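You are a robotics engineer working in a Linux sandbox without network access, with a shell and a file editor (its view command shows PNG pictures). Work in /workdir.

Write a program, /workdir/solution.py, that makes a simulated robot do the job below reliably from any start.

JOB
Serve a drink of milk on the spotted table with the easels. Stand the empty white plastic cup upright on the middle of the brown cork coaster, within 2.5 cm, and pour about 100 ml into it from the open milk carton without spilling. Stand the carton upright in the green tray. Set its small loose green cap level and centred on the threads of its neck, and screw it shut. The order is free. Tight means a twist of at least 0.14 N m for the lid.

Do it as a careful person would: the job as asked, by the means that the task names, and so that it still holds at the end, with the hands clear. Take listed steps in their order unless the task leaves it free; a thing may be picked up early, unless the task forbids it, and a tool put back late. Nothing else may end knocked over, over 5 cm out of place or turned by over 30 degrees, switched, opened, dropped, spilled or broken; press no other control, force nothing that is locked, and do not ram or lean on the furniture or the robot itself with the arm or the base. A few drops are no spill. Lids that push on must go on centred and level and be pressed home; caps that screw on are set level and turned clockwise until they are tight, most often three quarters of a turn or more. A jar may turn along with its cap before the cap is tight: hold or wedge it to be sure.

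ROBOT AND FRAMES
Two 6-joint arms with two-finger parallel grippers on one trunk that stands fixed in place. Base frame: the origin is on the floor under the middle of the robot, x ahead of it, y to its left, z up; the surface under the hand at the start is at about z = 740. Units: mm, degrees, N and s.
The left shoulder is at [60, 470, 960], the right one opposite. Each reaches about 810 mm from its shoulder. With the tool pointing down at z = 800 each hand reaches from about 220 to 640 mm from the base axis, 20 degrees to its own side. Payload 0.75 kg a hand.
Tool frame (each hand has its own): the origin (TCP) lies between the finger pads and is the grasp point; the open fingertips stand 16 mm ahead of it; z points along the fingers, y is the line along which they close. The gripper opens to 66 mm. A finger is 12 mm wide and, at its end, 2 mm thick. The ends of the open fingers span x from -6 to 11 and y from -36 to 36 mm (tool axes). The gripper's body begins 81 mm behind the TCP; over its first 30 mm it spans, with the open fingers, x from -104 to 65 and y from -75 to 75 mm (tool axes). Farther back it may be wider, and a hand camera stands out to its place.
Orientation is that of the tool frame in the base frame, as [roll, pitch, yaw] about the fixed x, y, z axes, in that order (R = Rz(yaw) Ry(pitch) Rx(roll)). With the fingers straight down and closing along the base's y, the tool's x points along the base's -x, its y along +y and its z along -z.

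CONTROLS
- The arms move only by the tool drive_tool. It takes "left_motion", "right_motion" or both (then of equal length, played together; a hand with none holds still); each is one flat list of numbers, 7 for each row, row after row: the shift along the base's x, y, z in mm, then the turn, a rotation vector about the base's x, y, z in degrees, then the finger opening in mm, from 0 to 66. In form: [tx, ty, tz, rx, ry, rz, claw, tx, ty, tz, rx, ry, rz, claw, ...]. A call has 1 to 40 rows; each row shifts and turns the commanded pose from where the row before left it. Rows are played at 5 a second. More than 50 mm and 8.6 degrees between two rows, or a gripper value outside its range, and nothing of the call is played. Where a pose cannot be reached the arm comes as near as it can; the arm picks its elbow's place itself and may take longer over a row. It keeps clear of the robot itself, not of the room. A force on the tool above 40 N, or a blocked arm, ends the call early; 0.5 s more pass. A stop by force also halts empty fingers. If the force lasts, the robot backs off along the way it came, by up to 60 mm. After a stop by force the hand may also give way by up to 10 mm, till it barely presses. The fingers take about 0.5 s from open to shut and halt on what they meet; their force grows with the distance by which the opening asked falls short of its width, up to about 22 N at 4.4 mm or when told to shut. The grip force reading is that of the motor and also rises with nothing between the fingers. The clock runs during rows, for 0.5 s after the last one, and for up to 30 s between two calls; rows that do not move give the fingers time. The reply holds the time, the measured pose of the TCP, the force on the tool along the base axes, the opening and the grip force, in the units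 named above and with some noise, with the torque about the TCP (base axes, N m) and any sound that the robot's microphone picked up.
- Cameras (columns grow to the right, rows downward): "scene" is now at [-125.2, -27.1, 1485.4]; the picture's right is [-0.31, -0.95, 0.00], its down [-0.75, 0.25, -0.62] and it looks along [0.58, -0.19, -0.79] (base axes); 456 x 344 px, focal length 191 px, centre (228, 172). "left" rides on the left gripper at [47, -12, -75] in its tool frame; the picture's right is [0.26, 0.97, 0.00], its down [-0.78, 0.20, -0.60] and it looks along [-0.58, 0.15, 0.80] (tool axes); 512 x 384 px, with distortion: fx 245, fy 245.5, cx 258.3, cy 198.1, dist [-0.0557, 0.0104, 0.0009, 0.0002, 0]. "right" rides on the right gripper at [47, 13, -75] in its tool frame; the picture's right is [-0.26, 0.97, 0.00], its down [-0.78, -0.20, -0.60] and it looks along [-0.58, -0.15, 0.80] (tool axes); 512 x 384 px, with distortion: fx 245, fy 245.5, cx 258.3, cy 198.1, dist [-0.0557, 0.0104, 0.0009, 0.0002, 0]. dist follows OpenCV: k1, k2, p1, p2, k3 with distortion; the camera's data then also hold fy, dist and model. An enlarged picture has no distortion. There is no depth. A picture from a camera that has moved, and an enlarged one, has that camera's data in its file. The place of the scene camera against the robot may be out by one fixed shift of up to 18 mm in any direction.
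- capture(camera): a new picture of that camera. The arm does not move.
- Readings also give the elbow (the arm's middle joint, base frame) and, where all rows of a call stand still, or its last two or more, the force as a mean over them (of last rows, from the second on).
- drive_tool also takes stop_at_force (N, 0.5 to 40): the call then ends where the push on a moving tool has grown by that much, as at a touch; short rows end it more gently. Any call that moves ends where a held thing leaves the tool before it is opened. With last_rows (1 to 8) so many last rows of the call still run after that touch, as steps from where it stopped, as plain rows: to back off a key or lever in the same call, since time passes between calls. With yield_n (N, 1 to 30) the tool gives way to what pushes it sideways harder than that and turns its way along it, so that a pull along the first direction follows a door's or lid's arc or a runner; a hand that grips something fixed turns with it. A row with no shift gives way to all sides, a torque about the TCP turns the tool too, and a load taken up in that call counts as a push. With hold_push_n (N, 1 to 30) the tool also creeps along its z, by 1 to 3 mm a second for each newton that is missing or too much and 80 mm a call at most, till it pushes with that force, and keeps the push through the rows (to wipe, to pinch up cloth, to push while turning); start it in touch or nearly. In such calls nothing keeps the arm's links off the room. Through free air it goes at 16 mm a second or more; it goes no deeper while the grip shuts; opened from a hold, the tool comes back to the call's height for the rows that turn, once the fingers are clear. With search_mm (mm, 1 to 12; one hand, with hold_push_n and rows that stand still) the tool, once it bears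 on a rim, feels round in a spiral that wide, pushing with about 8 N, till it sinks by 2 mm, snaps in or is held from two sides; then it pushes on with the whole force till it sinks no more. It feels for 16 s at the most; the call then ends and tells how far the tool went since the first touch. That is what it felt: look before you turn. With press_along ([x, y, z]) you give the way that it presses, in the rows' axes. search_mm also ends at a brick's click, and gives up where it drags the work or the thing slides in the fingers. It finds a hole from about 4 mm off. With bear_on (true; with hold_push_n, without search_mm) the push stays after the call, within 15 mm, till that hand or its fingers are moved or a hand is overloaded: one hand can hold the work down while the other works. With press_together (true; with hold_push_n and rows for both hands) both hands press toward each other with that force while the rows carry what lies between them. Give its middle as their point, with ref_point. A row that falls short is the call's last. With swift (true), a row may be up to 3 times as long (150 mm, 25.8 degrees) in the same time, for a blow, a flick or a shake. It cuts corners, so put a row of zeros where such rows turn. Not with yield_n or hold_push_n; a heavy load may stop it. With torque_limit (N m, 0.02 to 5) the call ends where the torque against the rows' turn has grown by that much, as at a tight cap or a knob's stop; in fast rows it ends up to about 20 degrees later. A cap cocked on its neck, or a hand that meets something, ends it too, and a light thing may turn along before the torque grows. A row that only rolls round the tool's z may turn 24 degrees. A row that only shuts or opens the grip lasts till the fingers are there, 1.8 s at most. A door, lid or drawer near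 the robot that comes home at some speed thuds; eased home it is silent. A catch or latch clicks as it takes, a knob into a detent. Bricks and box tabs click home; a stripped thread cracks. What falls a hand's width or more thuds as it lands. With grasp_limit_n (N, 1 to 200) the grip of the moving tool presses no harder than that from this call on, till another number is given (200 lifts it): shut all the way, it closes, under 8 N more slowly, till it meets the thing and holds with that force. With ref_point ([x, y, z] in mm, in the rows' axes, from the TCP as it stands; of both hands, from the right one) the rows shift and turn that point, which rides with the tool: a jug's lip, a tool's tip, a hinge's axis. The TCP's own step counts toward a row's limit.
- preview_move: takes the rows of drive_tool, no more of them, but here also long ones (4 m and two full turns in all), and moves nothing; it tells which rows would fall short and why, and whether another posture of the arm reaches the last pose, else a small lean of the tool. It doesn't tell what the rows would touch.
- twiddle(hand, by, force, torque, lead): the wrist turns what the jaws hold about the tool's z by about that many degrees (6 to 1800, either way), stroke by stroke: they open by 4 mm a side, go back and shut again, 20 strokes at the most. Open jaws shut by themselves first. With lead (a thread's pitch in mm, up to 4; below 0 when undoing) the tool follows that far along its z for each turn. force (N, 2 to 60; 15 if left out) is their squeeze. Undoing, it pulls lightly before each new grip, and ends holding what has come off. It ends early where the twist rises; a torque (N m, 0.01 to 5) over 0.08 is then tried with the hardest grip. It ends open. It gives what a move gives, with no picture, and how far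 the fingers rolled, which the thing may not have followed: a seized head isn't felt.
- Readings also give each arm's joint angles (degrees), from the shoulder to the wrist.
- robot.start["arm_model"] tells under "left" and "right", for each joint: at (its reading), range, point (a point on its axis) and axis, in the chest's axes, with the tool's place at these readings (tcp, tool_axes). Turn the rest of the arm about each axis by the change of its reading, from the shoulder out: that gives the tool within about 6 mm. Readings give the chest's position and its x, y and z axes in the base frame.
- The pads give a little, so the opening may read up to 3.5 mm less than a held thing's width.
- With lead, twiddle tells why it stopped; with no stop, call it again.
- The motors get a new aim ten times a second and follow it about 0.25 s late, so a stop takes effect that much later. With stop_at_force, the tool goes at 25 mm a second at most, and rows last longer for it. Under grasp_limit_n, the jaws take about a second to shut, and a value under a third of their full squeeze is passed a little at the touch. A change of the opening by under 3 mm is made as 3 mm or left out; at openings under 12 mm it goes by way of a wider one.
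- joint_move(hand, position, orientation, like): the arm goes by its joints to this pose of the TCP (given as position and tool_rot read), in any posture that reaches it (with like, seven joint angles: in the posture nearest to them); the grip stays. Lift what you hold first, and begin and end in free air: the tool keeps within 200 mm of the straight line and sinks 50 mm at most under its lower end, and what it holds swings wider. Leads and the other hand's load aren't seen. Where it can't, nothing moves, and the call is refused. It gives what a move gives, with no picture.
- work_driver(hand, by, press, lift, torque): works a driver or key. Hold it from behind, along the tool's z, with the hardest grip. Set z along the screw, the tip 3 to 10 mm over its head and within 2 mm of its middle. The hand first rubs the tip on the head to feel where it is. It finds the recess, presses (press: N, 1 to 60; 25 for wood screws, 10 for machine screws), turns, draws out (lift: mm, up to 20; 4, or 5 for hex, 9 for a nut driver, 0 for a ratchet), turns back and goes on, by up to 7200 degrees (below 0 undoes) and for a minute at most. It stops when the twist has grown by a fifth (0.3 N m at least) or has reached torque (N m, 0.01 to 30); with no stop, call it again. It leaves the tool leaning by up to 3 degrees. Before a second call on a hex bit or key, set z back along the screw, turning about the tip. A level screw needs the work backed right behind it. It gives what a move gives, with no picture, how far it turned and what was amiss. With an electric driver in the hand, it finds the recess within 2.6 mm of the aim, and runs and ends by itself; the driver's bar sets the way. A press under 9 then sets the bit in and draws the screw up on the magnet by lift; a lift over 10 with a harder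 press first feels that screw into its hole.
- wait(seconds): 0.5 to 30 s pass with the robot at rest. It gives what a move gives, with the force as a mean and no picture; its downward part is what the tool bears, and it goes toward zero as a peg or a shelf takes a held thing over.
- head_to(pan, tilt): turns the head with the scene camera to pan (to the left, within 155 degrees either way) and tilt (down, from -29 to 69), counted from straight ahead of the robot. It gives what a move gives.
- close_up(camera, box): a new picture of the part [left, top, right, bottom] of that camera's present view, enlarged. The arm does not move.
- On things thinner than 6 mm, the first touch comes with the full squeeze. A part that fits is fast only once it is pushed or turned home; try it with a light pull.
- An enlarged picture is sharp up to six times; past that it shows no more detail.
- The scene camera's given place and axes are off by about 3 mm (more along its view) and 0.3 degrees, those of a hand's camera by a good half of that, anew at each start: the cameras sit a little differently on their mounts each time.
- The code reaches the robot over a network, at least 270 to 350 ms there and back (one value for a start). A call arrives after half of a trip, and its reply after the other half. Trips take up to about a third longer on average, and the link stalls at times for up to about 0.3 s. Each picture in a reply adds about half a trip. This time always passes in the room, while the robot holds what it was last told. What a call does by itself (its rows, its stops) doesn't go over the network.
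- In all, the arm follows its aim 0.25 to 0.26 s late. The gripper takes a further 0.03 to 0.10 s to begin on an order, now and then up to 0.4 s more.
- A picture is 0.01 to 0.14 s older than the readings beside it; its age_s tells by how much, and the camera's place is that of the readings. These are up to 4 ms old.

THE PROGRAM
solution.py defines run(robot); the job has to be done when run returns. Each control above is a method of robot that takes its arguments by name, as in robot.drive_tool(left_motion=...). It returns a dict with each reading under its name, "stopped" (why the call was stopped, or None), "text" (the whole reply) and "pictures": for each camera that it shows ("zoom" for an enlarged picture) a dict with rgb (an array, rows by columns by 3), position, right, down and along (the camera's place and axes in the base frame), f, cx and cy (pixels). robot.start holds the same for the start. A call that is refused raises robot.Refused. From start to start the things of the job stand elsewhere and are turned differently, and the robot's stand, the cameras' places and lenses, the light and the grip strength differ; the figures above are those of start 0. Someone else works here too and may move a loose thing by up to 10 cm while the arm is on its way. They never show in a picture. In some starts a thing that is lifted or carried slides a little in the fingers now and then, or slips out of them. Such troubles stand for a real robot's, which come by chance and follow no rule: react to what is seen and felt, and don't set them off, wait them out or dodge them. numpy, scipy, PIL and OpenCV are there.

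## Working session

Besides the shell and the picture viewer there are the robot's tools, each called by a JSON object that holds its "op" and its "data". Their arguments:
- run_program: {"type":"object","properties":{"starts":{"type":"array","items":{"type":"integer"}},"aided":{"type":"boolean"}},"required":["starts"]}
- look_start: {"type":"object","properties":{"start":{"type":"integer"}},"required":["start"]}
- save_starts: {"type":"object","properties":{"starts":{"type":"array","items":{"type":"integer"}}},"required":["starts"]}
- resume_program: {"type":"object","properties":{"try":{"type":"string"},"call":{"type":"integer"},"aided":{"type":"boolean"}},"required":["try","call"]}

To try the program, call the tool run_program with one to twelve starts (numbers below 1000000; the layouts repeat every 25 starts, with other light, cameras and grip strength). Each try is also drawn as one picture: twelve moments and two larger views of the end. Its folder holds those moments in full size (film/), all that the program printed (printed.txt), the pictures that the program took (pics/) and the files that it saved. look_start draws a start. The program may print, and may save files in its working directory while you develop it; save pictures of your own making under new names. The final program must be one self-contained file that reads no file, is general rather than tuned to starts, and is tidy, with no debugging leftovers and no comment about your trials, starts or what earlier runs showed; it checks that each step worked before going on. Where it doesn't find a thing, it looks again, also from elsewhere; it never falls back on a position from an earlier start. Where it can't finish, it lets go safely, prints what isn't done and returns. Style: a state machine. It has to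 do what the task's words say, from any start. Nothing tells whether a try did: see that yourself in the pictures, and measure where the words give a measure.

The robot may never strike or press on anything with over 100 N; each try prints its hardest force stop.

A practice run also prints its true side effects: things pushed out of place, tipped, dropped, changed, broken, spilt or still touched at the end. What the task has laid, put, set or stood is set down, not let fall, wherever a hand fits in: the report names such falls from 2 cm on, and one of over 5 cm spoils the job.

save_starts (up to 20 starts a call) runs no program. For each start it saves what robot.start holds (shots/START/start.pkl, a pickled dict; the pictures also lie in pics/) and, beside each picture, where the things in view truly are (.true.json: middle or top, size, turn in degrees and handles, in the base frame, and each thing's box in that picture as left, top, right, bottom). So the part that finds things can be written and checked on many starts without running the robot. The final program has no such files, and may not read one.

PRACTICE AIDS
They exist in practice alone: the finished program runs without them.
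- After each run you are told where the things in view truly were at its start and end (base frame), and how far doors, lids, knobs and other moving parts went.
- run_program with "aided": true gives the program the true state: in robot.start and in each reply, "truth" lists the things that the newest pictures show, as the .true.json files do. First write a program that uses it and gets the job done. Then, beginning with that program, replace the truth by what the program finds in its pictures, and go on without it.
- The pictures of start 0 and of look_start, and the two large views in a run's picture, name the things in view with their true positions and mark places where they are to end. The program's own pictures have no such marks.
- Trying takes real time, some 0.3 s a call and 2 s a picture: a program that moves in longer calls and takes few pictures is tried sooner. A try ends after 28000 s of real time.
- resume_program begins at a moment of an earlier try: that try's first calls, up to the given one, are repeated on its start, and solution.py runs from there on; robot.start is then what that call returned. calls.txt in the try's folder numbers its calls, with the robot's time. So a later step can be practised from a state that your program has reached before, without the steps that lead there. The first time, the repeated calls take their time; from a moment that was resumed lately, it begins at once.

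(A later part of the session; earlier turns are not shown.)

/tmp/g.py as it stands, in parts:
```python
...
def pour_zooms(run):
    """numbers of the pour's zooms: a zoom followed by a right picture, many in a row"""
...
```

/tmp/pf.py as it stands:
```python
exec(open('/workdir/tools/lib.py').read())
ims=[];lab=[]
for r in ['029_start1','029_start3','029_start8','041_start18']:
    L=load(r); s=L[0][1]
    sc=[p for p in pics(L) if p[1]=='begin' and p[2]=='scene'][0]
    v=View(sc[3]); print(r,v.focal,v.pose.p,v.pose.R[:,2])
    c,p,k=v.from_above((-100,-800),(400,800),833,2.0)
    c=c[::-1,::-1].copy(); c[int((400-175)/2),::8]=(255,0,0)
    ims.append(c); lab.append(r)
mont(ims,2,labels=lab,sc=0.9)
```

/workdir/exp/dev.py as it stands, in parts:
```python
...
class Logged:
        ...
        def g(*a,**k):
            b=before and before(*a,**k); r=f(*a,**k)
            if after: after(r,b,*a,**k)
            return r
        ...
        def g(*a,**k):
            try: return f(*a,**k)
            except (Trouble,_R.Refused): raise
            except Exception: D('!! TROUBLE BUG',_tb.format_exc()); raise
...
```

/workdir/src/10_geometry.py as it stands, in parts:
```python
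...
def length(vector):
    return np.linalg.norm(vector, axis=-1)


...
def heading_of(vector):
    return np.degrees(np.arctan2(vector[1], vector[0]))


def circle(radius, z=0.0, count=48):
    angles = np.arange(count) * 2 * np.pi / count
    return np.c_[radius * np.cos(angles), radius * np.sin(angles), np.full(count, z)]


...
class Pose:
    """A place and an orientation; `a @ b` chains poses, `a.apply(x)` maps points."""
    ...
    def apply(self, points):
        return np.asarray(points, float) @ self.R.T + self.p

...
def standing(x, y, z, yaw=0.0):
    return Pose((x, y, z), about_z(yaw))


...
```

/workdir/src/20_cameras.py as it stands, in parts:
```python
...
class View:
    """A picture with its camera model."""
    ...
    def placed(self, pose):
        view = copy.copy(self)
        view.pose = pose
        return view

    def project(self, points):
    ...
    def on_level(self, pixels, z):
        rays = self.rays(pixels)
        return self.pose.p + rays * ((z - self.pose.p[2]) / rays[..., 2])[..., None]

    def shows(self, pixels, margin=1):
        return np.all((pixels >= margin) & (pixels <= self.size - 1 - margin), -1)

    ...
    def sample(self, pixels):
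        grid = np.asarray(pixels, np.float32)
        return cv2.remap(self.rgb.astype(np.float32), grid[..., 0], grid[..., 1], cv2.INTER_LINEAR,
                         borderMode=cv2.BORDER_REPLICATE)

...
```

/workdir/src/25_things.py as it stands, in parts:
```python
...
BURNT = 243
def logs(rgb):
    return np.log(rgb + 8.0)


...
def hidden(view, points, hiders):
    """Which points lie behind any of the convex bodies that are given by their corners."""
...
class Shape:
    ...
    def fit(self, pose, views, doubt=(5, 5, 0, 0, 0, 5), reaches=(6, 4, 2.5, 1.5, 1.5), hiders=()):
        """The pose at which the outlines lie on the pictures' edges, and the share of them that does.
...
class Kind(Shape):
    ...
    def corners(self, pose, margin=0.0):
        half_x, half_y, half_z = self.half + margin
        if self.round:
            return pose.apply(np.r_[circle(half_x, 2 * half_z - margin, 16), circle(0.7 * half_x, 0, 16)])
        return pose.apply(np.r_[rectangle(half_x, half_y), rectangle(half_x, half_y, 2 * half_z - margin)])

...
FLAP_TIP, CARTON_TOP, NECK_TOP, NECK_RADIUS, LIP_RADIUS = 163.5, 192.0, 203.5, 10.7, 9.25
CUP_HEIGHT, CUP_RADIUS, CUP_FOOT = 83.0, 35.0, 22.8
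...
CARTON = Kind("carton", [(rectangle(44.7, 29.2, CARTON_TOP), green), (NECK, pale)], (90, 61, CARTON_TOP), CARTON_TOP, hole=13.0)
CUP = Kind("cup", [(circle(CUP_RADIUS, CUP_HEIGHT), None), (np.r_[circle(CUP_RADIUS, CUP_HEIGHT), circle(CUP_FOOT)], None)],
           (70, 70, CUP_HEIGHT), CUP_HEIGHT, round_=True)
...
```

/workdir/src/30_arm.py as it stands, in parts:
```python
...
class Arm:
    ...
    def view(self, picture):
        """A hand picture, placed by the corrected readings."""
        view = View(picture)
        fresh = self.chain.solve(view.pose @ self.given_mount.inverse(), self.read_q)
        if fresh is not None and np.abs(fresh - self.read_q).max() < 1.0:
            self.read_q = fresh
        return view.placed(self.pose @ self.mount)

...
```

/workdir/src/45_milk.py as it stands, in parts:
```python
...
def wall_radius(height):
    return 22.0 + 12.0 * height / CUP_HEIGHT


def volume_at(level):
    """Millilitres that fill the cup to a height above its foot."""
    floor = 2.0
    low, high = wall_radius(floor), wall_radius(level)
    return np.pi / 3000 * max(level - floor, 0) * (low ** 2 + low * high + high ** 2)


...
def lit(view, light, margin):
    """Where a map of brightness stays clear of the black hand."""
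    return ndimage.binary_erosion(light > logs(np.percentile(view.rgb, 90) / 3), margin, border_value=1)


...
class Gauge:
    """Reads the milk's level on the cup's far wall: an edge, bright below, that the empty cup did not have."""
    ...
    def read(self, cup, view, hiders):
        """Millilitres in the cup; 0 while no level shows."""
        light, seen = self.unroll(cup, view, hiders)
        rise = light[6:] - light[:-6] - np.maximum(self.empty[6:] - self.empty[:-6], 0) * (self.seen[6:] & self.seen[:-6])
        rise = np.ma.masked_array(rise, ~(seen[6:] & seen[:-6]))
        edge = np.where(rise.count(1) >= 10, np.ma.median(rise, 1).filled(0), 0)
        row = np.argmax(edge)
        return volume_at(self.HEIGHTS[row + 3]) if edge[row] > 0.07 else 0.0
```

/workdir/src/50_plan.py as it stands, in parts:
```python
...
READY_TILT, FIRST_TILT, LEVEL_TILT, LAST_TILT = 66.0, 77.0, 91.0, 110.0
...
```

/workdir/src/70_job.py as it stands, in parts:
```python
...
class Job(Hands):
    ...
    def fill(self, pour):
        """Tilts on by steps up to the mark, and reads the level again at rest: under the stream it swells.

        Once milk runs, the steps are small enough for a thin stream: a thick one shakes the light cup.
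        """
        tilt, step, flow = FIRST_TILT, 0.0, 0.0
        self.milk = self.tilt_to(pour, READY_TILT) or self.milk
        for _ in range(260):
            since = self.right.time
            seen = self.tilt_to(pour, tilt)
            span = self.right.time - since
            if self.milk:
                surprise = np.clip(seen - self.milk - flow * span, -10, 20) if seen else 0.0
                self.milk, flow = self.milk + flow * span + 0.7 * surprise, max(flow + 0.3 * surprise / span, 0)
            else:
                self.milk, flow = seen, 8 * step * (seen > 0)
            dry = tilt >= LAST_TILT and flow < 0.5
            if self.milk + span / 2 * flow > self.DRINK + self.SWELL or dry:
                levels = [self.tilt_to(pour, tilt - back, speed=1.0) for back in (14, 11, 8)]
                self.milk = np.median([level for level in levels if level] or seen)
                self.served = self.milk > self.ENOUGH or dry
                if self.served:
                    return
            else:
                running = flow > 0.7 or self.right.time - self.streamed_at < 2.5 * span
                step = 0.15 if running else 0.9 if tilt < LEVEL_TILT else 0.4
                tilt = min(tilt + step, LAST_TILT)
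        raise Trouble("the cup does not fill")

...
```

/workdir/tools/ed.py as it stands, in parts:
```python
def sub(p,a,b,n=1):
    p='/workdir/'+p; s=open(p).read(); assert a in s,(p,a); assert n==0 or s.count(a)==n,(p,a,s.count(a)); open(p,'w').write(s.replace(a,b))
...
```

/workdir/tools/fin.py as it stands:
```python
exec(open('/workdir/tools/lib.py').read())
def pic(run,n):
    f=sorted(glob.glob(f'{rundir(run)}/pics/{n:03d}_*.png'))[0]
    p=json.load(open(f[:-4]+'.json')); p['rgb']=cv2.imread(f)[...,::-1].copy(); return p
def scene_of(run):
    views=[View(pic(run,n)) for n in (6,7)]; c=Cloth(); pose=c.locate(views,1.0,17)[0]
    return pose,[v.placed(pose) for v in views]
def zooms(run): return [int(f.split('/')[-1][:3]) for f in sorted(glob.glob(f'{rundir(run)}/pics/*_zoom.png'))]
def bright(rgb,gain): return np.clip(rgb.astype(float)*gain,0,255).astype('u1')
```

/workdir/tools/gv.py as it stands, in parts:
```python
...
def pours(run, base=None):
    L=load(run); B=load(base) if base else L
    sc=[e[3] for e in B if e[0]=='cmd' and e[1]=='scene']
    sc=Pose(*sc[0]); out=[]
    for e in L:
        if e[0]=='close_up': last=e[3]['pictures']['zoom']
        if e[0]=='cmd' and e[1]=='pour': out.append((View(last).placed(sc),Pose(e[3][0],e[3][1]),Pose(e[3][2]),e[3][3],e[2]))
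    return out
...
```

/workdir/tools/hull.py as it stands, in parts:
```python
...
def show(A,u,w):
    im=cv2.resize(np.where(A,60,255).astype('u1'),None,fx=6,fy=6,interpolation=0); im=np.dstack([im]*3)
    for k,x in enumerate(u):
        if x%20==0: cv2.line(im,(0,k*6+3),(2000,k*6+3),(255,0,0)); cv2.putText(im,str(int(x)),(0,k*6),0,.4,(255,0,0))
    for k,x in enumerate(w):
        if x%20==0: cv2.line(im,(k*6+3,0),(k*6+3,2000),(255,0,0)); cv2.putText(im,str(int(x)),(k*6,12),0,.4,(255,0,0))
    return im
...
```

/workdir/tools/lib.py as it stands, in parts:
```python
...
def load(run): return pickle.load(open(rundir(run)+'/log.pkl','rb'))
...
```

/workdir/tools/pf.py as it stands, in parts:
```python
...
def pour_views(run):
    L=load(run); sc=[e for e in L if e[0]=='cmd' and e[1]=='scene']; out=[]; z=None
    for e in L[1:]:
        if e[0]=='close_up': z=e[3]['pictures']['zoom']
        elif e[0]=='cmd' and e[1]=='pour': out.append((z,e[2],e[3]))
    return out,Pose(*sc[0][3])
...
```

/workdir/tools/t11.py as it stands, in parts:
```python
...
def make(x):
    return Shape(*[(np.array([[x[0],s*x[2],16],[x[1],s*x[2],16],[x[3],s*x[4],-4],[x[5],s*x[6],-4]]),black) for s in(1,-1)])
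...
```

```bash
cd /workdir; sed -n 1,30p src/70_job.py; sed -n 215,250p src/70_job.py; cat tools/pf.py; cat tools/lib.py; cat tools/ed.py; grep -n "BURNT" src/*.py; grep -n "def logs" -A4 src/*.py
```

```text
# ---------------------------------------------------------------- the job

class Job(Hands):
    """The state machine. Each state is a method that returns the next one; `choose` goes by what is seen."""

    DRINK, ENOUGH, SWELL = 100.0, 92.0, 3.0
    ON_COASTER, TIGHT = 25.0, 0.22

    def __init__(self, robot):
        super().__init__(robot)
        self.gauge = self.goal = None
        self.milk = self.cup_share = self.streamed_at = self.turned = 0.0
        self.staged = self.served = self.seated = self.shut = False

    def work(self):
        state, visits = self.begin, Counter()
        while state and visits[state] < (60 if state in (self.choose, self.survey, self.recover) else 8):
            visits[state] += 1
            try:
                state = state()
            except Exception as trouble:
                print(f"{state.__name__}: {trouble}")
                visits[state] += 11 * (state in (self.survey, self.recover))
                state = self.recover
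        self.wind_up()

    def off_centre(self):
        return length((self.at[CUP].p - self.at[COASTER].p)[:2])
    def capping_prospect(self, pick):
        if in_tray(self.at[TRAY], pick.pose, 2):
            return capping_merit(self.room, self.arms, pick.pose, pick.at)
        plan = plan_standing(self.room, self.arms, self.at[TRAY], pick.at, pick.grasp, pick.grasp.tool, self.other(self.right))
        return plan[0] if plan else 0

    def pour(self):
        arm, room = self.right, self.room.changed(CARTON)
        cup, hold = self.at[CUP], arm.load.hold
        way = plan_way_to_pour(room, arm, arm.q, hold, cup, plan_pours(room, arm, hold, cup, self.scene))
        if way is None:
            self.staged = False
            return self.put_carton_down()
        _, pour, carry = way
        self.carry(arm, carry)
        if not arm.slipping:
            if not self.still_there(CUP):
                raise Trouble("the cup is not to be seen")
            try:
                self.fill(pour)
            except CupGone as trouble:
                print(f"pour: {trouble}")
                self.goal = arm.load.origin
            finally:
                if arm.holds:
                    arm.go(*[spout(cup, pour, tilt) @ arm.load.hold for tilt in (FIRST_TILT, READY_TILT)], speed=0.6)
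        return self.choose

    def watch_cup(self, view, least):
        """Follows the cup's small shifts under the stream; raises unless the `least` share of it shows in its place."""
        cup, share = CUP.fit(self.at[CUP], [view], hiders=[CARTON.corners(self.right.carried, 3)])
        if share < least or share > 0.35 and length(cup.p - self.at[CUP].p) > 8:
            raise CupGone("the cup has left its place")
        self.at[CUP], self.cup_share = cup if share > 0.35 else self.at[CUP], share

    def tilt_to(self, pour, tilt, speed=0.4):
exec(open('/workdir/tools/lib.py').read())
# pf.py run cols i j k.. : the scene zooms of the pour steps (counted from the end if negative)
def pour_views(run):
    L=load(run); sc=[e for e in L if e[0]=='cmd' and e[1]=='scene']; out=[]; z=None
    for e in L[1:]:
        if e[0]=='close_up': z=e[3]['pictures']['zoom']
        elif e[0]=='cmd' and e[1]=='pour': out.append((z,e[2],e[3]))
    return out,Pose(*sc[0][3])
if __name__=='__main__' and len(sys.argv)>3:
    V,sc=pour_views(sys.argv[1]); idx=[int(a) for a in sys.argv[3:]]
    mont([V[i][0]['rgb'] for i in idx],int(sys.argv[2]),labels=[f'{i} t{Pose(*V[i][2][:2]).tilt:.1f} ml {V[i][2][3]:.0f}' for i in idx],sc=0.8)
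import glob,pickle,sys,time,json
for _f in sorted(glob.glob('/workdir/src/[0-8]*.py')): exec(compile(open(_f).read(),_f,'exec'))
np.set_printoptions(precision=2,suppress=True,linewidth=200)
def rundir(run): return sorted(glob.glob(f"/workdir/runs/{run}*"))[0]
def load(run): return pickle.load(open(rundir(run)+'/log.pkl','rb'))
def pics(L):
    out=[]
    for i,e in enumerate(L):
        if e[0]=='start':
            for c,p in e[1]['pictures'].items(): out.append((i,'start',c,p,e[1]))
        elif e[0]!='cmd':
            for c,p in e[3].get('pictures',{}).items(): out.append((i,e[1],c if c!='zoom' else 'zoom_'+e[2]['camera'],p,e[4] or e[3]))
    return out
def mont(ims,cols,name='a',sc=1.0,labels=None):
    ims=[cv2.resize(np.clip(i,0,255).astype('u1')[...,::-1] if i.ndim==3 else cv2.cvtColor(np.clip(i,0,255).astype('u1'),cv2.COLOR_GRAY2BGR),None,fx=sc,fy=sc,interpolation=cv2.INTER_AREA if sc<1 else cv2.INTER_CUBIC) for i in ims]
    h=max(i.shape[0] for i in ims);w=max(i.shape[1] for i in ims); rows=(len(ims)+cols-1)//cols
    M=np.zeros((rows*h,cols*w,3),np.uint8)
    for k,i in enumerate(ims):
        i=i.copy()
        if labels: cv2.putText(i,str(labels[k]),(3,14),0,0.5,(0,0,255),1)
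        M[k//cols*h:k//cols*h+i.shape[0],k%cols*w:k%cols*w+i.shape[1]]=i
    cv2.imwrite(f'/workdir/view/{name}.png',M)
def sub(p,a,b,n=1):
    p='/workdir/'+p; s=open(p).read(); assert a in s,(p,a); assert n==0 or s.count(a)==n,(p,a,s.count(a)); open(p,'w').write(s.replace(a,b))
G,C,T,A,RM,M,P,S,J,DV=['src/10_geometry.py','src/20_cameras.py','src/25_things.py','src/30_arm.py','src/40_room.py','src/45_milk.py','src/50_plan.py','src/60_skills.py','src/70_job.py','exp/dev.py']
def between(p,a,b,new):
    s=open('/workdir/'+p).read(); i=s.index(a); j=s.index(b,i+1) if b else len(s); open('/workdir/'+p,'w').write(s[:i]+new+s[j:])
src/25_things.py:5:BURNT = 243
src/25_things.py:24:    red = np.maximum(red, (1.8 * middle - 0.8 * blue) * (rgb[..., 0] > BURNT))
src/25_things.py:8:def logs(rgb):
src/25_things.py-9-    return np.log(rgb + 8.0)
src/25_things.py-10-
src/25_things.py-11-
src/25_things.py-12-def green(rgb):
```

```bash
cd /workdir; cat exp/dev.py | head -90; ls runs | tail -50; sed -n 1,40p src/25_things.py; grep -n "def hulls" -A14 src/30_arm.py
```

```text
import pickle as _pickle, time as _time, traceback as _tb, io as _io, base64 as _b64, zlib as _z, sys as _sys
np.set_printoptions(precision=1,suppress=True,linewidth=220)
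NAMES=dict(carton='long life milk carton',cup='plastic cup',coaster='cork coaster back',tray='finished work tray',cap='lid')
_dbg=None; _R=None; RESUME=None
def D(*a):
    if _dbg: print(f'[{_R.n} {_R.last["t"]:.0f}]',*a,file=_dbg,flush=True)
class Logged:
    def __init__(s,robot):
        s._r=robot; s.start=robot.start; s.Refused=robot.Refused; s.log=[('start',robot.start)]; s.last=robot.start; s.n=0; s.tag=''; s.truth={}
        s._truth(robot.start)
    def _truth(s,r):
        for t in r.get('truth',[]):
            o=s.truth.get(t['name']); s.truth[t['name']]=t
            if o and t.get('centre') and t['name'] in NAMES.values() and length(np.array(o['centre'])-t['centre'])>4:
                held=[NAMES[a.load.grasp.kind.name] for a in s.job.arms if a.load] if hasattr(s,'job') else []
                if t['name'] not in held: D('   TRUTH MOVED',t['name'],o['centre'],'->',t['centre'],t['yaw'],t.get('tilt'))
    def __getattr__(s,name):
        if name=='job': raise AttributeError
        def call(**k):
            r=getattr(s._r,name)(**k); s.n+=1; s._truth(r)
            if 'left_position' in r: s.last=r
            s.log.append((name,s.tag,k,r,None if 'left_position' in r else {a:b for a,b in s.last.items() if a!='pictures'}))
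            if r.get('stopped'): D('   STOP',r['stopped'])
            if 'out of reach' in r.get('text','') and name!='preview_move': D('   TROUBLE-SHORT',[l for l in r['text'].splitlines() if 'out of reach' in l][0][55:])
            for key in r:
                if 'sound' in key or 'heard' in key: D('   SOUND',key,r[key])
            return r
        return call
    def save(s): _pickle.dump(s.log,open('log.pkl','wb'))
def _globals():
    G={id(v):k for k,v in globals().items() if isinstance(v,(type,Shape))}
    for k in ('TOP_GRASPS','SIDE_GRASPS','EMPTY_CUP_GRASPS','FULL_CUP_GRASPS','CAP_GRASPS'):
        for i,g in enumerate(globals()[k]): G[id(g)]=f'{k}[{i}]'
    return G
def checkpoint(robot,name,obj):
    G=_globals()
    class P(_pickle.Pickler):
        def persistent_id(s,o): return 'ROBOT' if o is robot else G.get(id(o))
    P(open(f'cp_{robot.n}_{name}.pkl','wb')).dump((robot.n,name,obj))
def restore(robot):
    class U(_pickle.Unpickler):
        def persistent_load(s,k): return robot if k=='ROBOT' else eval(k)
    robot.n,name,obj=U(_io.BytesIO(_z.decompress(_b64.b64decode(RESUME)))).load(); return name,obj
def tr(kind):
    t=_R.truth.get(NAMES[kind.name]); return t and (t['centre'],t['yaw'],t.get('tilt'))
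def _patch():
    import functools
    def wrap_(cls,name,after=None,before=None):
        f=getattr(cls,name)
        @functools.wraps(f)
        def g(*a,**k):
            b=before and before(*a,**k); r=f(*a,**k)
            if after: after(r,b,*a,**k)
            return r
        setattr(cls,name,g)
    G=_globals()
    def st(name):
        def before(job):
            _R.tag=name; D('==',name,'cpu',round(_time.process_time()))
            if name not in('begin','choose'): checkpoint(_R,name,job)
        wrap_(Job,name,None,before)
    STATES='begin survey recover stage_carton store_carton set_carton take_cup set_cup take_carton pour stand_carton take_cap seat_cap screw_cap let_go wind_up'.split()
    for n in STATES: st(n)
    def fit(r,b,sh,pose,views,*a,**k):
        c=_sys._getframe(2).f_code.co_name
        if c in('search','__init__','<listcomp>') or c=='aim' and len(a)>1 and len(a[1])==3: return
        if c=='watch_cup': return D(f'  cup sh {r[1]:.2f} d',pose.gap(r[0])[:2],tr(CUP))
        if c=='g': c='held'
        if c=='refit': c=_sys._getframe(3).f_code.co_name
        if c in('check_load','check_carton'):
            c=c[6:10]+_R.tag[:3]
            if _R.tag=='pour' and _sys._getframe(2).f_code.co_name=='refit': return
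        _R.log.append(('cmd','fit',G.get(id(sh)),(_R.n,c,pose.p,pose.R,r[0].p,r[0].R,[(v.pose.p,v.pose.R) for v in views],r[1],k.get('hiders',()))))
        kind=sh if isinstance(sh,Kind) else CARTON
        D('  fit',G.get(id(sh)),c,f'sh {r[1]:.2f} d',pose.gap(r[0]),'mid',r[0].apply([0,0,(NECK_TOP if kind is CARTON else 2*kind.half[2])/2]),round(r[0].yaw),round(r[0].tilt),'true',tr(kind))
    wrap_(Shape,'fit',fit)
    wrap_(Kind,'search',lambda r,b,k,*a,**kw:D('  search',k.name,r and (r[0].p,round(r[1],2))))
    wrap_(Arm,'sight',lambda r,b,arm,*a:D('  sight',arm.side,r,b.gap(arm.pose)),lambda arm,*a:arm.pose)
    wrap_(Arm,'go',lambda r,b,arm,*p,**k:D('  go',arm.side[0],p[-1].p,'gap',arm.pose.gap(p[-1]),'calls',_R.n-b,'open',arm.opening,'F',np.array(_R.last[arm.side+'_ft_force'])),lambda *a,**k:_R.n)
    wrap_(Arm,'grip',lambda r,b,arm,*a:D('  grip',arm.side[0],a,arm.opening,_R.last[arm.side+'_grip_force'],'moved',b.gap(arm.pose)[:3]),lambda arm,*a:arm.pose)
    wrap_(Arm,'roll',lambda r,b,arm,a,**k:D('  roll',round(a),'q5',round(arm.read_q[5]),'twist',round(arm.twist,2),'open',arm.opening,arm.pose.p,tr(CAP),tr(CARTON)))
    wrap_(Arm,'relax',lambda r,b,arm:D('  relax',b.gap(arm.pose)),lambda arm:arm.pose)
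    wrap_(Arm,'jump',lambda r,b,arm,q:D('  jump',arm.side[0],b,'->',q),lambda arm,q:arm.q)
    wrap_(Hands,'take',None,lambda j,p:D('  pick',p.arm.side,G.get(id(p.grasp)),'yaw',round(p.pose.yaw),'merit',round(p.merit),p.at))
    wrap_(Hands,'carry',None,lambda j,arm,c:D('  carry merit',round(c.merit),'SLIDE'*len(c.slide),[p.p for p in c.slide+c.poses],'q',arm.q,'burden',round(arm.burden(arm.q),1)))
    wrap_(Shape,'refit',lambda r,b,sh,pose,*a:_R.tag=='pour' and D(f'  refit {r[1]:.2f}',pose.local(r[0].apply(192*UP))-192*UP))
    wrap_(Arm,'learn',lambda r,b,arm,p:b is not arm.load and D('  LEARN',(arm.load.hold.inverse()@b.hold).apply([0,0,0])*0+b.hold.p-arm.load.hold.p,b.hold.gap(arm.load.hold)[3:]),lambda arm,p:arm.load)
    wrap_(Arm,'align',lambda r,b,arm,s:D('  ALIGN',s))
048_start207
048_start208
048_start214
048_start216
048_start218
048_start219
048_start221
048_start224
049_start202
050_start1001
050_start1004
050_start1006
050_start1009
050_start1010
050_start1011
050_start1012
050_start1013
050_start1015
050_start1017
050_start1020
050_start1022
051_start1013
052_start1013
053_start1013
054_start1013
055_start2000
055_start2002
055_start2003
055_start2005
055_start2007
055_start2009
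055_start2010
055_start2011
055_start2013
055_start2015
055_start2022
055_start2023
056_start2010
057_start3001
057_start3004
057_start3006
057_start3008
057_start3012
057_start3014
057_start3016
057_start3017
057_start3018
057_start3019
057_start3020
057_start3021


# ---------------------------------------------------------------- finding things

BURNT = 243


def logs(rgb):
    return np.log(rgb + 8.0)


def green(rgb):
    light = logs(rgb)
    return np.clip((light[..., 1] - np.maximum(light[..., 0], light[..., 2])) / 0.3, 0, 1)


def pale(rgb):
    return 1 - green(rgb)


def brown(rgb):
    """Where the picture's red is burnt out, green and blue tell how much of it there is."""
    red, middle, blue = np.moveaxis(logs(rgb), -1, 0)
    red = np.maximum(red, (1.8 * middle - 0.8 * blue) * (rgb[..., 0] > BURNT))
    return np.clip((red - blue - 0.38) / 0.3, 0, 1) * (red > middle)


def black(rgb):
    return -rgb.max(-1) / 150


def silhouette(corners, view, pose):
    """Points along the outline of a convex body, in its own frame, and the outward normals across the sight lines."""
    hull = cv2.convexHull(view.project(pose.apply(corners)).astype(np.float32), returnPoints=False)[:, 0]
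    points, tangents = [], []
    for start, end in zip(corners[hull], corners[np.roll(hull, -1)]):
        count = int(length(end - start) / 2.5) + 1
        points.append(start + (np.arange(count) + 0.5)[:, None] / count * (end - start))
        tangents.append(np.tile(end - start, (count, 1)))
    points = np.concatenate(points)
143:    def hulls(self):
144-        """The fingers, the hand's parts and the links as they stand, each as the corners of a convex body."""
145-        balls = self.balls(self.q, self.opening)
146-        corners = balls[:, None, :3] + balls[:, None, 3:] * np.r_[np.eye(3), -np.eye(3)]
147-        return [part.reshape(-1, 3) for part in np.split(corners, (5, 10, 23, 26, 29, 35))]
148-
149-    def ease(self, path):
150-        """How many degrees the postures stay from the joints' limits and from a straight wrist."""
151-        path = np.atleast_2d(path)
152-        return min((path - self.chain.low - self.MARGIN).min(), (self.chain.high - 5 - path).min(), abs(path[:, 4]).min() - 8)
153-
154-    def burden(self, q):
155-        """The shoulder's torque in N m with the carton in the hand."""
156-        elbow, wrist, tool = self.chain.frames(q)
157-        reaches = (np.array([elbow, wrist, tool.p]) - self.chain.shoulder) @ about_z(self.chain.sense * q[0])[:, 0]
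```

```bash
cd /workdir; grep -n "'pour'" exp/dev.py; cat > /tmp/g2.py <<'EOF'
exec(open('/workdir/tools/pf.py').read().split("if __name__")[0])
V,sc=pour_views('055_start2000'); print(len(V)); print([type(x) for x in V[5][1]], type(V[5][2])); print(V[5][1]); print(V[5][2] if not isinstance(V[5][2],(list,tuple)) else [getattr(x,'shape',x) for x in V[5][2]])
EOF
python3 /tmp/g2.py | cut -c1-600 | head -50
```

```text
74:            if _R.tag=='pour' and _sys._getframe(2).f_code.co_name=='refit': return
88:    wrap_(Shape,'refit',lambda r,b,sh,pose,*a:_R.tag=='pour' and D(f'  refit {r[1]:.2f}',pose.local(r[0].apply(192*UP))-192*UP))
95:        c=j.right.carried; _R.log.append(('cmd','pour',_R.last['t'],(c.p,c.R,j.at[CUP].p,r))); D('  TILT',round(t,2),round(c.tilt,1),'ml',round(r,1),'S'*(j.streamed_at==j.right.time))
54Traceback (most recent call last):
  File "/tmp/g2.py", line 2, in <module>
    V,sc=pour_views('055_start2000'); print(len(V)); print([type(x) for x in V[5][1]], type(V[5][2])); print(V[5][1]); print(V[5][2] if not isinstance(V[5][2],(list,tuple)) else [getattr(x,'shape',x) for x in V[5][2]])
                                                                             ~~~~^^^
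TypeError: 'float' object is not iterable
```

```bash
cd /workdir; cat > /tmp/g3.py <<'EOF'
exec(open('/workdir/tools/pf.py').read().split("if __name__")[0])
exec(open('/tmp/g.py').read().split("if __name__")[0])
import os
out={}
for d in sorted(glob.glob('/workdir/runs/05[05]_start*')):
    run=d.split('/')[-1]
    try: V,sc=pour_views(run)
    except Exception as e: print(run,e); continue
    out[run]=[(dict(z,rgb=z['rgb']),(sc.p,sc.R),a[2],(a[0],a[1]),a[3]) for z,t,a in V]
    print(run,len(V),np.percentile(V[5][0]['rgb'],90) if len(V)>5 else 0,flush=True)
for run,c in (('057_start3018',(294.5,-173)),('057_start3008',(380.4,-193.6))):
    pose,_=scene_of(run); Z=pour_zooms(run)
    V=[View(pic(run,n)).placed(pose) for n in Z]
    cup,sh=max((CUP.fit(standing(c[0]+dx,c[1]+dy,744),[V[1]]) for dx in (-5,0,5) for dy in (-5,0,5)),key=lambda f:f[1])
    out[run]=[(pic(run,n),(pose.p,pose.R),cup.p,None,0) for n in Z]
    print(run,len(V),np.percentile(V[5].rgb,90),cup.p,sh)
pickle.dump(out,open('/tmp/pours.pkl','wb'))
EOF
time python3 /tmp/g3.py; ls -la /tmp/pours.pkl
```

```text
050_start1001 36 208.0
050_start1004 40 173.0
050_start1006 39 202.0
050_start1009 38 223.0
050_start1010 104 173.0
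050_start1011 41 184.0
050_start1012 38 187.0
050_start1013 39 148.0
050_start1015 0 0
050_start1017 40 183.0
050_start1020 40 205.0
050_start1022 50 175.0
055_start2000 54 163.0
055_start2002 55 175.0
055_start2003 64 221.0
055_start2005 58 170.0
055_start2007 53 211.0
055_start2009 55 223.0
055_start2010 164 167.0
055_start2011 55 177.0
055_start2013 50 174.0
055_start2015 66 202.0
055_start2022 67 220.0
055_start2023 50 152.0
057_start3018 88 255.0 [ 294.53 -173.01  744.  ] 0.8538461538461538
057_start3008 71 203.0 [ 380.39 -193.52  744.  ] 0.9692307692307692
-rw-r--r-- 1 agent agent 685578740 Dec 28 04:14 /tmp/pours.pkl
real	0m10.532s
user	0m5.735s
sys	0m3.898s
```

```bash
cd /workdir; cat > /tmp/g4.py <<'EOF'
exec(open('/workdir/tools/fin.py').read())
PO=pickle.load(open('/tmp/pours.pkl','rb'))
class G2:
    HEIGHTS = np.arange(76, 2, -0.5)
    def __init__(s,cup,view,hiders,span=60,thr=0.07,cnt=10,burnt=BURNT):
        s.span,s.thr,s.cnt,s.burnt=span,thr,cnt,burnt
        s.empty,s.seen,_=s.unroll(cup,view,hiders)
    def unroll(s,cup,view,hiders):
        eye=view.pose.p
        angles = np.radians(heading_of(cup.p - eye) + np.linspace(-s.span, s.span, s.span+1))
        radii = wall_radius(s.HEIGHTS)[:, None]
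        wall=cup.p + np.stack([radii * np.cos(angles), radii * np.sin(angles), s.HEIGHTS[:, None] + 0 * angles], -1)
        pixels = view.project(wall)
        at_rim = view.on_level(pixels, cup.p[2] + CUP_HEIGHT)
        colour=view.sample(pixels)
        light = logs(colour).mean(-1)
        seen = (length((at_rim - cup.p)[..., :2]) < CUP_RADIUS - 2.5) & ~hidden(view, wall, hiders) & lit(view, light, np.ones((5, 3)))
        light=cv2.GaussianBlur(light, (0, 0), 1.5)
        return light, seen, light>logs(s.burnt)
    def read(s,cup,view,hiders):
        light, seen, burnt = s.unroll(cup, view, hiders)
        rise = light[6:] - light[:-6] - np.maximum(s.empty[6:] - s.empty[:-6], 0) * (s.seen[6:] & s.seen[:-6])
        rise = np.ma.masked_array(rise, ~(seen[6:] & seen[:-6])|burnt[:-6])
        edge = np.where(rise.count(1) >= s.cnt, np.ma.median(rise, 1).filled(0), 0)
        row = np.argmax(edge); s.e=edge[row]; s.n=rise.count(1)[row]
        return volume_at(s.HEIGHTS[row + 3]) if edge[row] > s.thr else 0.0
def series(run,make,level=None,detail=False):
    D=PO[run]; gain=level/np.percentile(D[5][0]['rgb'],90) if level else 1; out=[]; g=None
    for z,sc,cp,cart,ml in D:
        v=View(dict(z,rgb=bright(z['rgb'],gain))).placed(Pose(*sc)); cup=standing(*cp)
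        h=[CARTON.corners(Pose(*cart),3)] if cart else []
        if g is None: g=make(cup,v,h)
        r=g.read(cup,v,h); out.append(f'{r:.0f}/{g.e:.2f}/{g.n}' if detail else round(r))
    return out
if __name__=='__main__':
    run='057_start3018'
    for span in (40,60,75):
      for b in (243,235):
        print(span,b,' '.join(series(run,lambda c,v,h:G2(c,v,h,span=span,burnt=b),detail=True)[20:60]))
EOF
time python3 /tmp/g4.py
```

```text
40 243 165/0.81/13 161/0.80/10 171/0.81/13 165/0.80/12 160/0.54/12 173/0.80/12 160/0.82/13 161/0.81/10 175/0.54/11 175/0.47/10 6/0.17/14 14/0.15/11 27/0.11/39 24/0.13/19 34/0.16/28 37/0.16/16 46/0.18/28 52/0.21/14 54/0.18/16 57/0.15/12 175/0.35/14 64/0.16/16 72/0.20/25 72/0.20/14 75/0.19/15 81/0.14/21 84/0.28/18 88/0.19/18 90/0.19/16 90/0.21/15 93/0.18/10 95/0.10/10 95/0.12/10 98/0.09/10 175/0.43/11 166/0.75/16 101/0.15/10 107/0.08/23 0/0.06/19 0/0.00/5
40 235 165/0.81/13 158/0.57/12 171/0.81/12 165/0.81/11 160/0.55/11 173/0.80/12 160/0.83/12 157/0.39/11 175/0.55/10 175/0.47/10 6/0.18/12 14/0.16/10 27/0.12/35 25/0.14/19 34/0.16/25 37/0.16/14 46/0.19/25 53/0.23/13 53/0.19/11 64/0.17/33 175/0.46/10 64/0.17/13 72/0.21/19 72/0.22/12 76/0.22/16 81/0.15/17 85/0.30/15 88/0.21/14 90/0.19/14 90/0.22/13 0/0.00/0 0/0.00/0 98/0.16/11 101/0.10/10 175/0.43/10 166/0.76/15 0/0.00/0 107/0.09/18 0/0.00/0 0/0.00/3
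60 243 165/0.71/21 163/0.77/19 173/0.72/21 165/0.65/20 166/0.71/19 175/0.69/19 160/0.58/21 163/0.75/19 175/0.38/16 175/0.33/14 175/0.18/11 14/0.15/11 27/0.11/43 24/0.13/22 34/0.15/35 36/0.15/21 44/0.15/25 52/0.18/25 53/0.16/23 64/0.12/50 175/0.24/18 61/0.14/19 63/0.13/16 68/0.15/18 74/0.17/22 74/0.15/17 83/0.23/24 86/0.18/25 89/0.17/25 90/0.21/25 91/0.20/19 90/0.17/14 90/0.19/12 93/0.17/12 175/0.32/14 166/0.62/24 95/0.17/23 94/0.13/12 97/0.12/10 101/0.12/10
60 235 166/0.74/18 163/0.77/17 173/0.74/20 166/0.72/19 165/0.73/17 173/0.69/18 161/0.69/17 163/0.78/17 175/0.43/14 175/0.37/13 175/0.19/10 14/0.16/10 27/0.11/39 24/0.13/21 34/0.16/32 37/0.15/22 45/0.16/28 52/0.20/22 54/0.17/23 64/0.13/43 175/0.36/13 62/0.15/19 70/0.16/27 68/0.15/16 74/0.17/20 74/0.15/15 83/0.25/23 86/0.18/23 90/0.18/24 90/0.22/23 91/0.20/18 90/0.18/13 93/0.20/13 93/0.17/11 175/0.35/13 166/0.67/22 95/0.17/15 94/0.13/11 98/0.12/10 103/0.11/10
75 243 166/0.72/22 163/0.74/21 173/0.74/21 166/0.63/22 165/0.70/21 175/0.67/20 161/0.65/19 163/0.72/21 175/0.41/15 175/0.34/15 175/0.18/12 14/0.15/11 29/0.10/46 24/0.13/23 34/0.16/34 36/0.15/22 44/0.15/26 52/0.17/25 53/0.14/25 51/0.11/19 175/0.25/18 61/0.14/23 62/0.12/18 68/0.14/23 75/0.15/31 75/0.14/24 78/0.16/19 78/0.13/17 89/0.14/32 90/0.15/33 91/0.17/27 89/0.15/21 88/0.16/17 93/0.11/19 175/0.29/15 168/0.64/25 99/0.12/30 97/0.11/21 101/0.10/21 103/0.11/19
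75 235 166/0.75/21 163/0.74/21 173/0.75/20 166/0.69/20 166/0.71/20 173/0.71/18 161/0.68/18 163/0.72/21 175/0.44/14 175/0.39/13 175/0.21/10 15/0.16/11 27/0.12/40 24/0.13/21 34/0.16/32 36/0.15/20 44/0.16/24 52/0.18/24 54/0.16/25 64/0.12/46 175/0.38/13 61/0.14/21 62/0.12/17 68/0.14/21 74/0.15/26 75/0.14/22 78/0.17/18 86/0.15/31 89/0.14/31 89/0.15/30 91/0.18/25 90/0.15/21 88/0.16/16 86/0.11/11 175/0.33/13 166/0.65/22 98/0.15/27 97/0.12/20 98/0.10/17 103/0.11/18
real	0m7.584s
user	0m5.982s
sys	0m1.523s
```

```bash
cd /workdir; cat > /tmp/g5.py <<'EOF'
exec(open('/tmp/g4.py').read().split("if __name__")[0])
import multiprocessing as mp
def job(run):
    D=PO[run]
    if len(D)<10 or D[0][3] is None: return ''
    ref=np.array(series(run,Gauge)); s=f'{run} n{len(D)} end {ref[-3:]} '
    k=np.flatnonzero(ref>20)
    for lev in (None,300,350):
        s+=f'\n   {lev}: '
        for name,mk in (('old',Gauge),('40',lambda c,v,h:G2(c,v,h,span=40)),('60',lambda c,v,h:G2(c,v,h,span=60))):
            r=np.array(series(run,mk,lev))
            lost=np.sum(r[k]==0); false=np.sum((r-ref>25)&(r>0)); 
            s+=f'{name}: lost {lost}/{len(k)} false {false} end {r[-3:]} | '
    return s
with mp.Pool(2) as p:
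    for s in p.imap(job,[r for r in PO if r.startswith('055') and '2010' not in r]): print(s,flush=True)
EOF
time python3 /tmp/g5.py
```

```text
055_start2000 n54 end [102 101 102] 
   None: old: lost 0/22 false 0 end [102 101 102] | 40: lost 0/22 false 0 end [102 101 102] | 60: lost 0/22 false 0 end [ 99 101 101] | 
   300: old: lost 0/22 false 0 end [102 103 103] | 40: lost 0/22 false 0 end [102 103 103] | 60: lost 0/22 false 0 end [101 101 102] | 
   350: old: lost 0/22 false 0 end [103 102 102] | 40: lost 0/22 false 0 end [102 102 102] | 60: lost 0/22 false 0 end [101  94  94] | 
055_start2002 n55 end [93 93 94] 
   None: old: lost 0/21 false 0 end [93 93 94] | 40: lost 0/21 false 0 end [93 93 94] | 60: lost 0/21 false 0 end [93 93 94] | 
   300: old: lost 0/21 false 0 end [94 97 98] | 40: lost 0/21 false 0 end [94 97 95] | 60: lost 0/21 false 0 end [94 97 95] | 
   350: old: lost 11/21 false 0 end [0 0 0] | 40: lost 2/21 false 0 end [94 95 97] | 60: lost 0/21 false 0 end [94 94 94] | 
055_start2003 n64 end [94 94 94] 
   None: old: lost 0/24 false 0 end [94 94 94] | 40: lost 0/24 false 0 end [94 94 94] | 60: lost 0/24 false 0 end [91 91 91] | 
   300: old: lost 0/24 false 0 end [94 94 94] | 40: lost 0/24 false 0 end [94 94 94] | 60: lost 0/24 false 0 end [91 91 91] | 
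   350: old: lost 0/24 false 0 end [94 94 94] | 40: lost 0/24 false 0 end [94 95 94] | 60: lost 0/24 false 0 end [91 91 91] | 
055_start2005 n58 end [99 99 99] 
   None: old: lost 0/26 false 0 end [99 99 99] | 40: lost 0/26 false 0 end [99 99 99] | 60: lost 0/26 false 0 end [99 99 98] | 
   300: old: lost 0/26 false 0 end [99 99 99] | 40: lost 0/26 false 0 end [99 99 99] | 60: lost 0/26 false 0 end [99 99 99] | 
   350: old: lost 0/26 false 0 end [102 102 101] | 40: lost 0/26 false 0 end [97 93 97] | 60: lost 0/26 false 0 end [97 97 97] | 
055_start2007 n53 end [95 95 95] 
   None: old: lost 0/24 false 0 end [95 95 95] | 40: lost 0/24 false 0 end [95 95 95] | 60: lost 0/24 false 0 end [95 95 94] | 
   300: old: lost 0/24 false 0 end [95 95 95] | 40: lost 0/24 false 0 end [95 95 95] | 60: lost 1/24 false 0 end [95 95 94] | 
   350: old: lost 0/24 false 0 end [95 95 95] | 40: lost 0/24 false 0 end [95 95 88] | 60: lost 0/24 false 0 end [95 95 89] | 
055_start2009 n55 end [95 95 95] 
   None: old: lost 0/19 false 0 end [95 95 95] | 40: lost 0/19 false 0 end [95 95 95] | 60: lost 0/19 false 0 end [95 95 97] | 
   300: old: lost 0/19 false 0 end [95 95 95] | 40: lost 0/19 false 0 end [95 95 95] | 60: lost 0/19 false 0 end [95 95 97] | 
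   350: old: lost 0/19 false 0 end [95 95 97] | 40: lost 0/19 false 0 end [95 95 97] | 60: lost 0/19 false 0 end [95 97 97] | 
055_start2011 n55 end [95 94 94] 
   None: old: lost 0/20 false 0 end [95 94 94] | 40: lost 0/20 false 0 end [95 94 94] | 60: lost 0/20 false 0 end [91 91 93] | 
   300: old: lost 0/20 false 1 end [95 94 94] | 40: lost 0/20 false 1 end [95 94 94] | 60: lost 0/20 false 1 end [93 93 93] | 
   350: old: lost 0/20 false 2 end [95 95 95] | 40: lost 0/20 false 2 end [97 95 97] | 60: lost 0/20 false 2 end [85 85 84] | 
055_start2013 n50 end [95 95 95] 
   None: old: lost 0/19 false 0 end [95 95 95] | 40: lost 0/19 false 0 end [95 95 95] | 60: lost 0/19 false 0 end [95 95 95] | 
   300: old: lost 0/19 false 0 end [97 97 97] | 40: lost 0/19 false 0 end [97 97 97] | 60: lost 0/19 false 0 end [97 97 97] | 
   350: old: lost 2/19 false 0 end [ 0 99 99] | 40: lost 0/19 false 0 end [94 98 98] | 60: lost 0/19 false 0 end [97 91 93] | 
055_start2015 n66 end [103 103 101] 
   None: old: lost 0/17 false 0 end [103 103 101] | 40: lost 0/17 false 0 end [103 103 101] | 60: lost 0/17 false 1 end [103 101  98] | 
   300: old: lost 1/17 false 0 end [  0 105 105] | 40: lost 1/17 false 0 end [  0 105 105] | 60: lost 0/17 false 0 end [105 103 105] | 
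   350: old: lost 3/17 false 0 end [  0 105 105] | 40: lost 3/17 false 0 end [  0 106 106] | 60: lost 4/17 false 0 end [  0 103 106] | 
055_start2022 n67 end [99 99 99] 
   None: old: lost 0/28 false 0 end [99 99 99] | 40: lost 0/28 false 0 end [99 99 99] | 60: lost 0/28 false 0 end [99 99 99] | 
   300: old: lost 1/28 false 0 end [99 99 99] | 40: lost 1/28 false 0 end [99 99 99] | 60: lost 2/28 false 0 end [99 99 99] | 
   350: old: lost 2/28 false 0 end [99 99 99] | 40: lost 2/28 false 0 end [99 99 99] | 60: lost 6/28 false 0 end [99 99 99] | 
055_start2023 n50 end [93 94 93] 
   None: old: lost 0/22 false 0 end [93 94 93] | 40: lost 0/22 false 0 end [93 94 93] | 60: lost 0/22 false 0 end [93 94 94] | 
   300: old: lost 0/22 false 0 end [93 94 94] | 40: lost 0/22 false 0 end [93 94 94] | 60: lost 0/22 false 0 end [94 93 94] | 
   350: old: lost 2/22 false 0 end [95  0  0] | 40: lost 0/22 false 0 end [91 91 91] | 60: lost 0/22 false 0 end [95 93 86] | 
real	0m33.805s
user	0m49.961s
sys	0m10.242s
```

```bash
cd /workdir; cat > /tmp/e.py <<'EOF'
exec(open('/workdir/tools/ed.py').read())
sub(M,'''        """Millilitres in the cup; 0 while no level shows."""''','''        """Millilitres in the cup; 0 while no level shows. Where the wall is burnt out, no edge can show."""''')
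sub(M,'''~(seen[6:] & seen[:-6]))''','''~(seen[6:] & seen[:-6]) | (light[:-6] > logs(BURNT)))''')
sub(J,'''            dry = tilt >= LAST_TILT and flow < 0.5
            if self.milk + span / 2 * flow > self.DRINK + self.SWELL or dry:
''','''            expected, dry = self.milk + span / 2 * flow, tilt >= LAST_TILT and flow < 0.5
            if expected > self.DRINK + self.SWELL or dry:
''')
sub(J,'''if level] or seen)''','''if level] or expected)''')
EOF
python3 /tmp/e.py
cat > /tmp/g6.py <<'EOF'
exec(open('/tmp/g4.py').read().split("if __name__")[0])
import multiprocessing as mp
def series(run,neck,level=None):
    D=PO[run]; gain=level/np.percentile(D[5][0]['rgb'],90) if level else 1; out=[]; g=None
    for z,sc,cp,cart,ml in D:
        v=View(dict(z,rgb=bright(z['rgb'],gain))).placed(Pose(*sc)); cup=standing(*cp); c=Pose(*cart)
        h=[CARTON.corners(c,3)]+[c.apply(np.r_[circle(20, CARTON_TOP - 2), circle(16, NECK_TOP + 4)])]*neck
        if g is None: g=Gauge(cup,v,h)
        out.append(round(g.read(cup,v,h)))
    return np.array(out)
def job(run):
    D=PO[run]
    if len(D)<10 or D[0][3] is None: return ''
    ref=np.array([round(d[4]) for d in D]); s=f'{run[4:]} {ref[-3:]} '
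    k=np.flatnonzero(ref>20)
    for lev in (None,350,400):
        s+=f' ||{lev}: '
        for neck in (0,1):
            r=series(run,neck,lev)
            s+=f'L{np.sum(r[k]==0)}/{len(k)} F{np.sum((r-ref>25)&(r>0))} {np.median(r[-3:]):.0f} | '
    return s
with mp.Pool(2) as p:
    for s in p.imap(job,[r for r in PO if '2010' not in r and '1010' not in r]): print(s,flush=True)
EOF
time python3 /tmp/g6.py
```

```text
start1001 [98 98 98]  ||None: L0/12 F0 98 | L0/12 F0 98 |  ||350: L0/12 F0 98 | L0/12 F0 98 |  ||400: L1/12 F0 99 | L1/12 F0 99 | 
start1004 [94 97 97]  ||None: L0/11 F0 97 | L0/11 F0 97 |  ||350: L0/11 F0 97 | L0/11 F0 97 |  ||400: L0/11 F0 95 | L0/11 F0 95 | 
start1006 [ 99 101 101]  ||None: L0/12 F0 101 | L0/12 F0 101 |  ||350: L0/12 F0 101 | L0/12 F0 101 |  ||400: L1/12 F0 99 | L1/12 F0 99 | 
start1009 [94 94 93]  ||None: L0/11 F0 94 | L0/11 F0 94 |  ||350: L0/11 F1 94 | L0/11 F1 94 |  ||400: L1/11 F1 94 | L1/11 F1 94 | 
start1011 [95 95 95]  ||None: L0/12 F0 95 | L0/12 F0 95 |  ||350: L0/12 F0 97 | L0/12 F0 97 |  ||400: L0/12 F0 95 | L0/12 F0 95 | 
start1012 [105 106 103]  ||None: L0/12 F0 105 | L0/12 F0 105 |  ||350: L1/12 F0 109 | L1/12 F0 109 |  ||400: L1/12 F0 109 | L1/12 F0 109 | 
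start1013 [98 98 99]  ||None: L0/12 F0 98 | L0/12 F0 98 |  ||350: L0/12 F0 101 | L0/12 F0 101 |  ||400: L4/12 F0 0 | L4/12 F0 0 | 

start1017 [97 95 97]  ||None: L0/11 F0 97 | L0/11 F0 97 |  ||350: L0/11 F0 97 | L0/11 F0 97 |  ||400: L1/11 F0 97 | L1/11 F0 97 | 
start1020 [101  99 101]  ||None: L0/10 F0 101 | L0/10 F0 101 |  ||350: L0/10 F0 102 | L0/10 F0 102 |  ||400: L0/10 F0 98 | L0/10 F0 98 | 
start1022 [106 105  98]  ||None: L0/5 F0 105 | L0/5 F0 105 |  ||350: L3/5 F0 0 | L3/5 F0 0 |  ||400: L3/5 F0 0 | L3/5 F0 0 | 
start2000 [102 101 102]  ||None: L0/22 F0 102 | L0/22 F0 102 |  ||350: L0/22 F0 102 | L0/22 F0 102 |  ||400: L1/22 F0 103 | L1/22 F0 103 | 
start2002 [93 93 94]  ||None: L0/21 F0 93 | L0/21 F0 93 |  ||350: L2/21 F0 95 | L2/21 F0 95 |  ||400: L9/21 F0 0 | L9/21 F0 0 | 
start2003 [94 94 94]  ||None: L0/24 F0 94 | L0/24 F0 94 |  ||350: L0/24 F0 94 | L0/24 F0 94 |  ||400: L0/24 F0 95 | L0/24 F0 95 | 
start2005 [99 99 99]  ||None: L0/26 F0 99 | L0/26 F0 99 |  ||350: L0/26 F0 97 | L0/26 F0 97 |  ||400: L3/26 F0 98 | L3/26 F0 98 | 
start2007 [95 95 95]  ||None: L0/24 F0 95 | L0/24 F0 95 |  ||350: L0/24 F0 95 | L0/24 F0 95 |  ||400: L1/24 F0 91 | L1/24 F0 91 | 
start2009 [95 95 95]  ||None: L0/19 F0 95 | L0/19 F0 95 |  ||350: L0/19 F0 95 | L0/19 F0 95 |  ||400: L0/19 F0 97 | L0/19 F0 97 | 
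start2011 [95 94 94]  ||None: L0/20 F0 94 | L0/20 F0 94 |  ||350: L0/20 F2 97 | L0/20 F2 97 |  ||400: L0/20 F2 94 | L0/20 F2 94 | 
start2013 [95 95 95]  ||None: L0/19 F0 95 | L0/19 F0 95 |  ||350: L0/19 F0 98 | L0/19 F0 98 |  ||400: L2/19 F0 99 | L2/19 F0 99 | 
start2015 [103 103 101]  ||None: L0/17 F0 103 | L0/17 F0 103 |  ||350: L3/17 F0 106 | L3/17 F0 106 |  ||400: L3/17 F0 105 | L3/17 F0 105 | 
start2022 [99 99 99]  ||None: L0/28 F0 99 | L0/28 F0 99 |  ||350: L2/28 F0 99 | L2/28 F0 99 |  ||400: L3/28 F0 101 | L3/28 F0 101 | 
start2023 [93 94 93]  ||None: L0/22 F0 93 | L0/22 F0 93 |  ||350: L0/22 F0 91 | L0/22 F0 91 |  ||400: L1/22 F0 94 | L1/22 F0 94 | 


real	0m31.838s
user	0m48.095s
sys	0m9.741s
```

```bash
cd /workdir; cat src/[0-8]*.py > solution.py; python3 -c "
import ast;ast.parse(open('solution.py').read()); import importlib.util as u; s=u.spec_from_file_location('s','solution.py'); m=u.module_from_spec(s); s.loader.exec_module(m); print(m.run)"; diff exp/final_057.py solution.py; cp solution.py exp/final_058.py; grep -n -i "open(\|pickle\|truth\|trial\|debug\|start [0-9]" solution.py; wc -l solution.py; rm /tmp/pours.pkl; df -h /workdir | tail -1
```

```text
<function run at 0x7fc933edce00>
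322a323,325
> BURNT = 243
> 
> 
337,338c340,343
<     light = logs(rgb)
<     return np.clip((light[..., 0] - light[..., 2] - 0.38) / 0.3, 0, 1) * (rgb[..., 0] > rgb[..., 1])
---
>     """Where the picture's red is burnt out, green and blue tell how much of it there is."""
>     red, middle, blue = np.moveaxis(logs(rgb), -1, 0)
>     red = np.maximum(red, (1.8 * middle - 0.8 * blue) * (rgb[..., 0] > BURNT))
>     return np.clip((red - blue - 0.38) / 0.3, 0, 1) * (red > middle)
1106c1111
<         """Millilitres in the cup; 0 while no level shows."""
---
>         """Millilitres in the cup; 0 while no level shows. Where the wall is burnt out, no edge can show."""
1109c1114
<         rise = np.ma.masked_array(rise, ~(seen[6:] & seen[:-6]))
---
>         rise = np.ma.masked_array(rise, ~(seen[6:] & seen[:-6]) | (light[:-6] > logs(BURNT)))
2001,2002c2006,2007
<             dry = tilt >= LAST_TILT and flow < 0.5
<             if self.milk + span / 2 * flow > self.DRINK + self.SWELL or dry:
---
>             expected, dry = self.milk + span / 2 * flow, tilt >= LAST_TILT and flow < 0.5
>             if expected > self.DRINK + self.SWELL or dry:
2004c2009
<                 self.milk = np.median([level for level in levels if level] or seen)
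---
>                 self.milk = np.median([level for level in levels if level] or expected)
2143 solution.py
/dev/vda        252G   19G   63G  23% /
```

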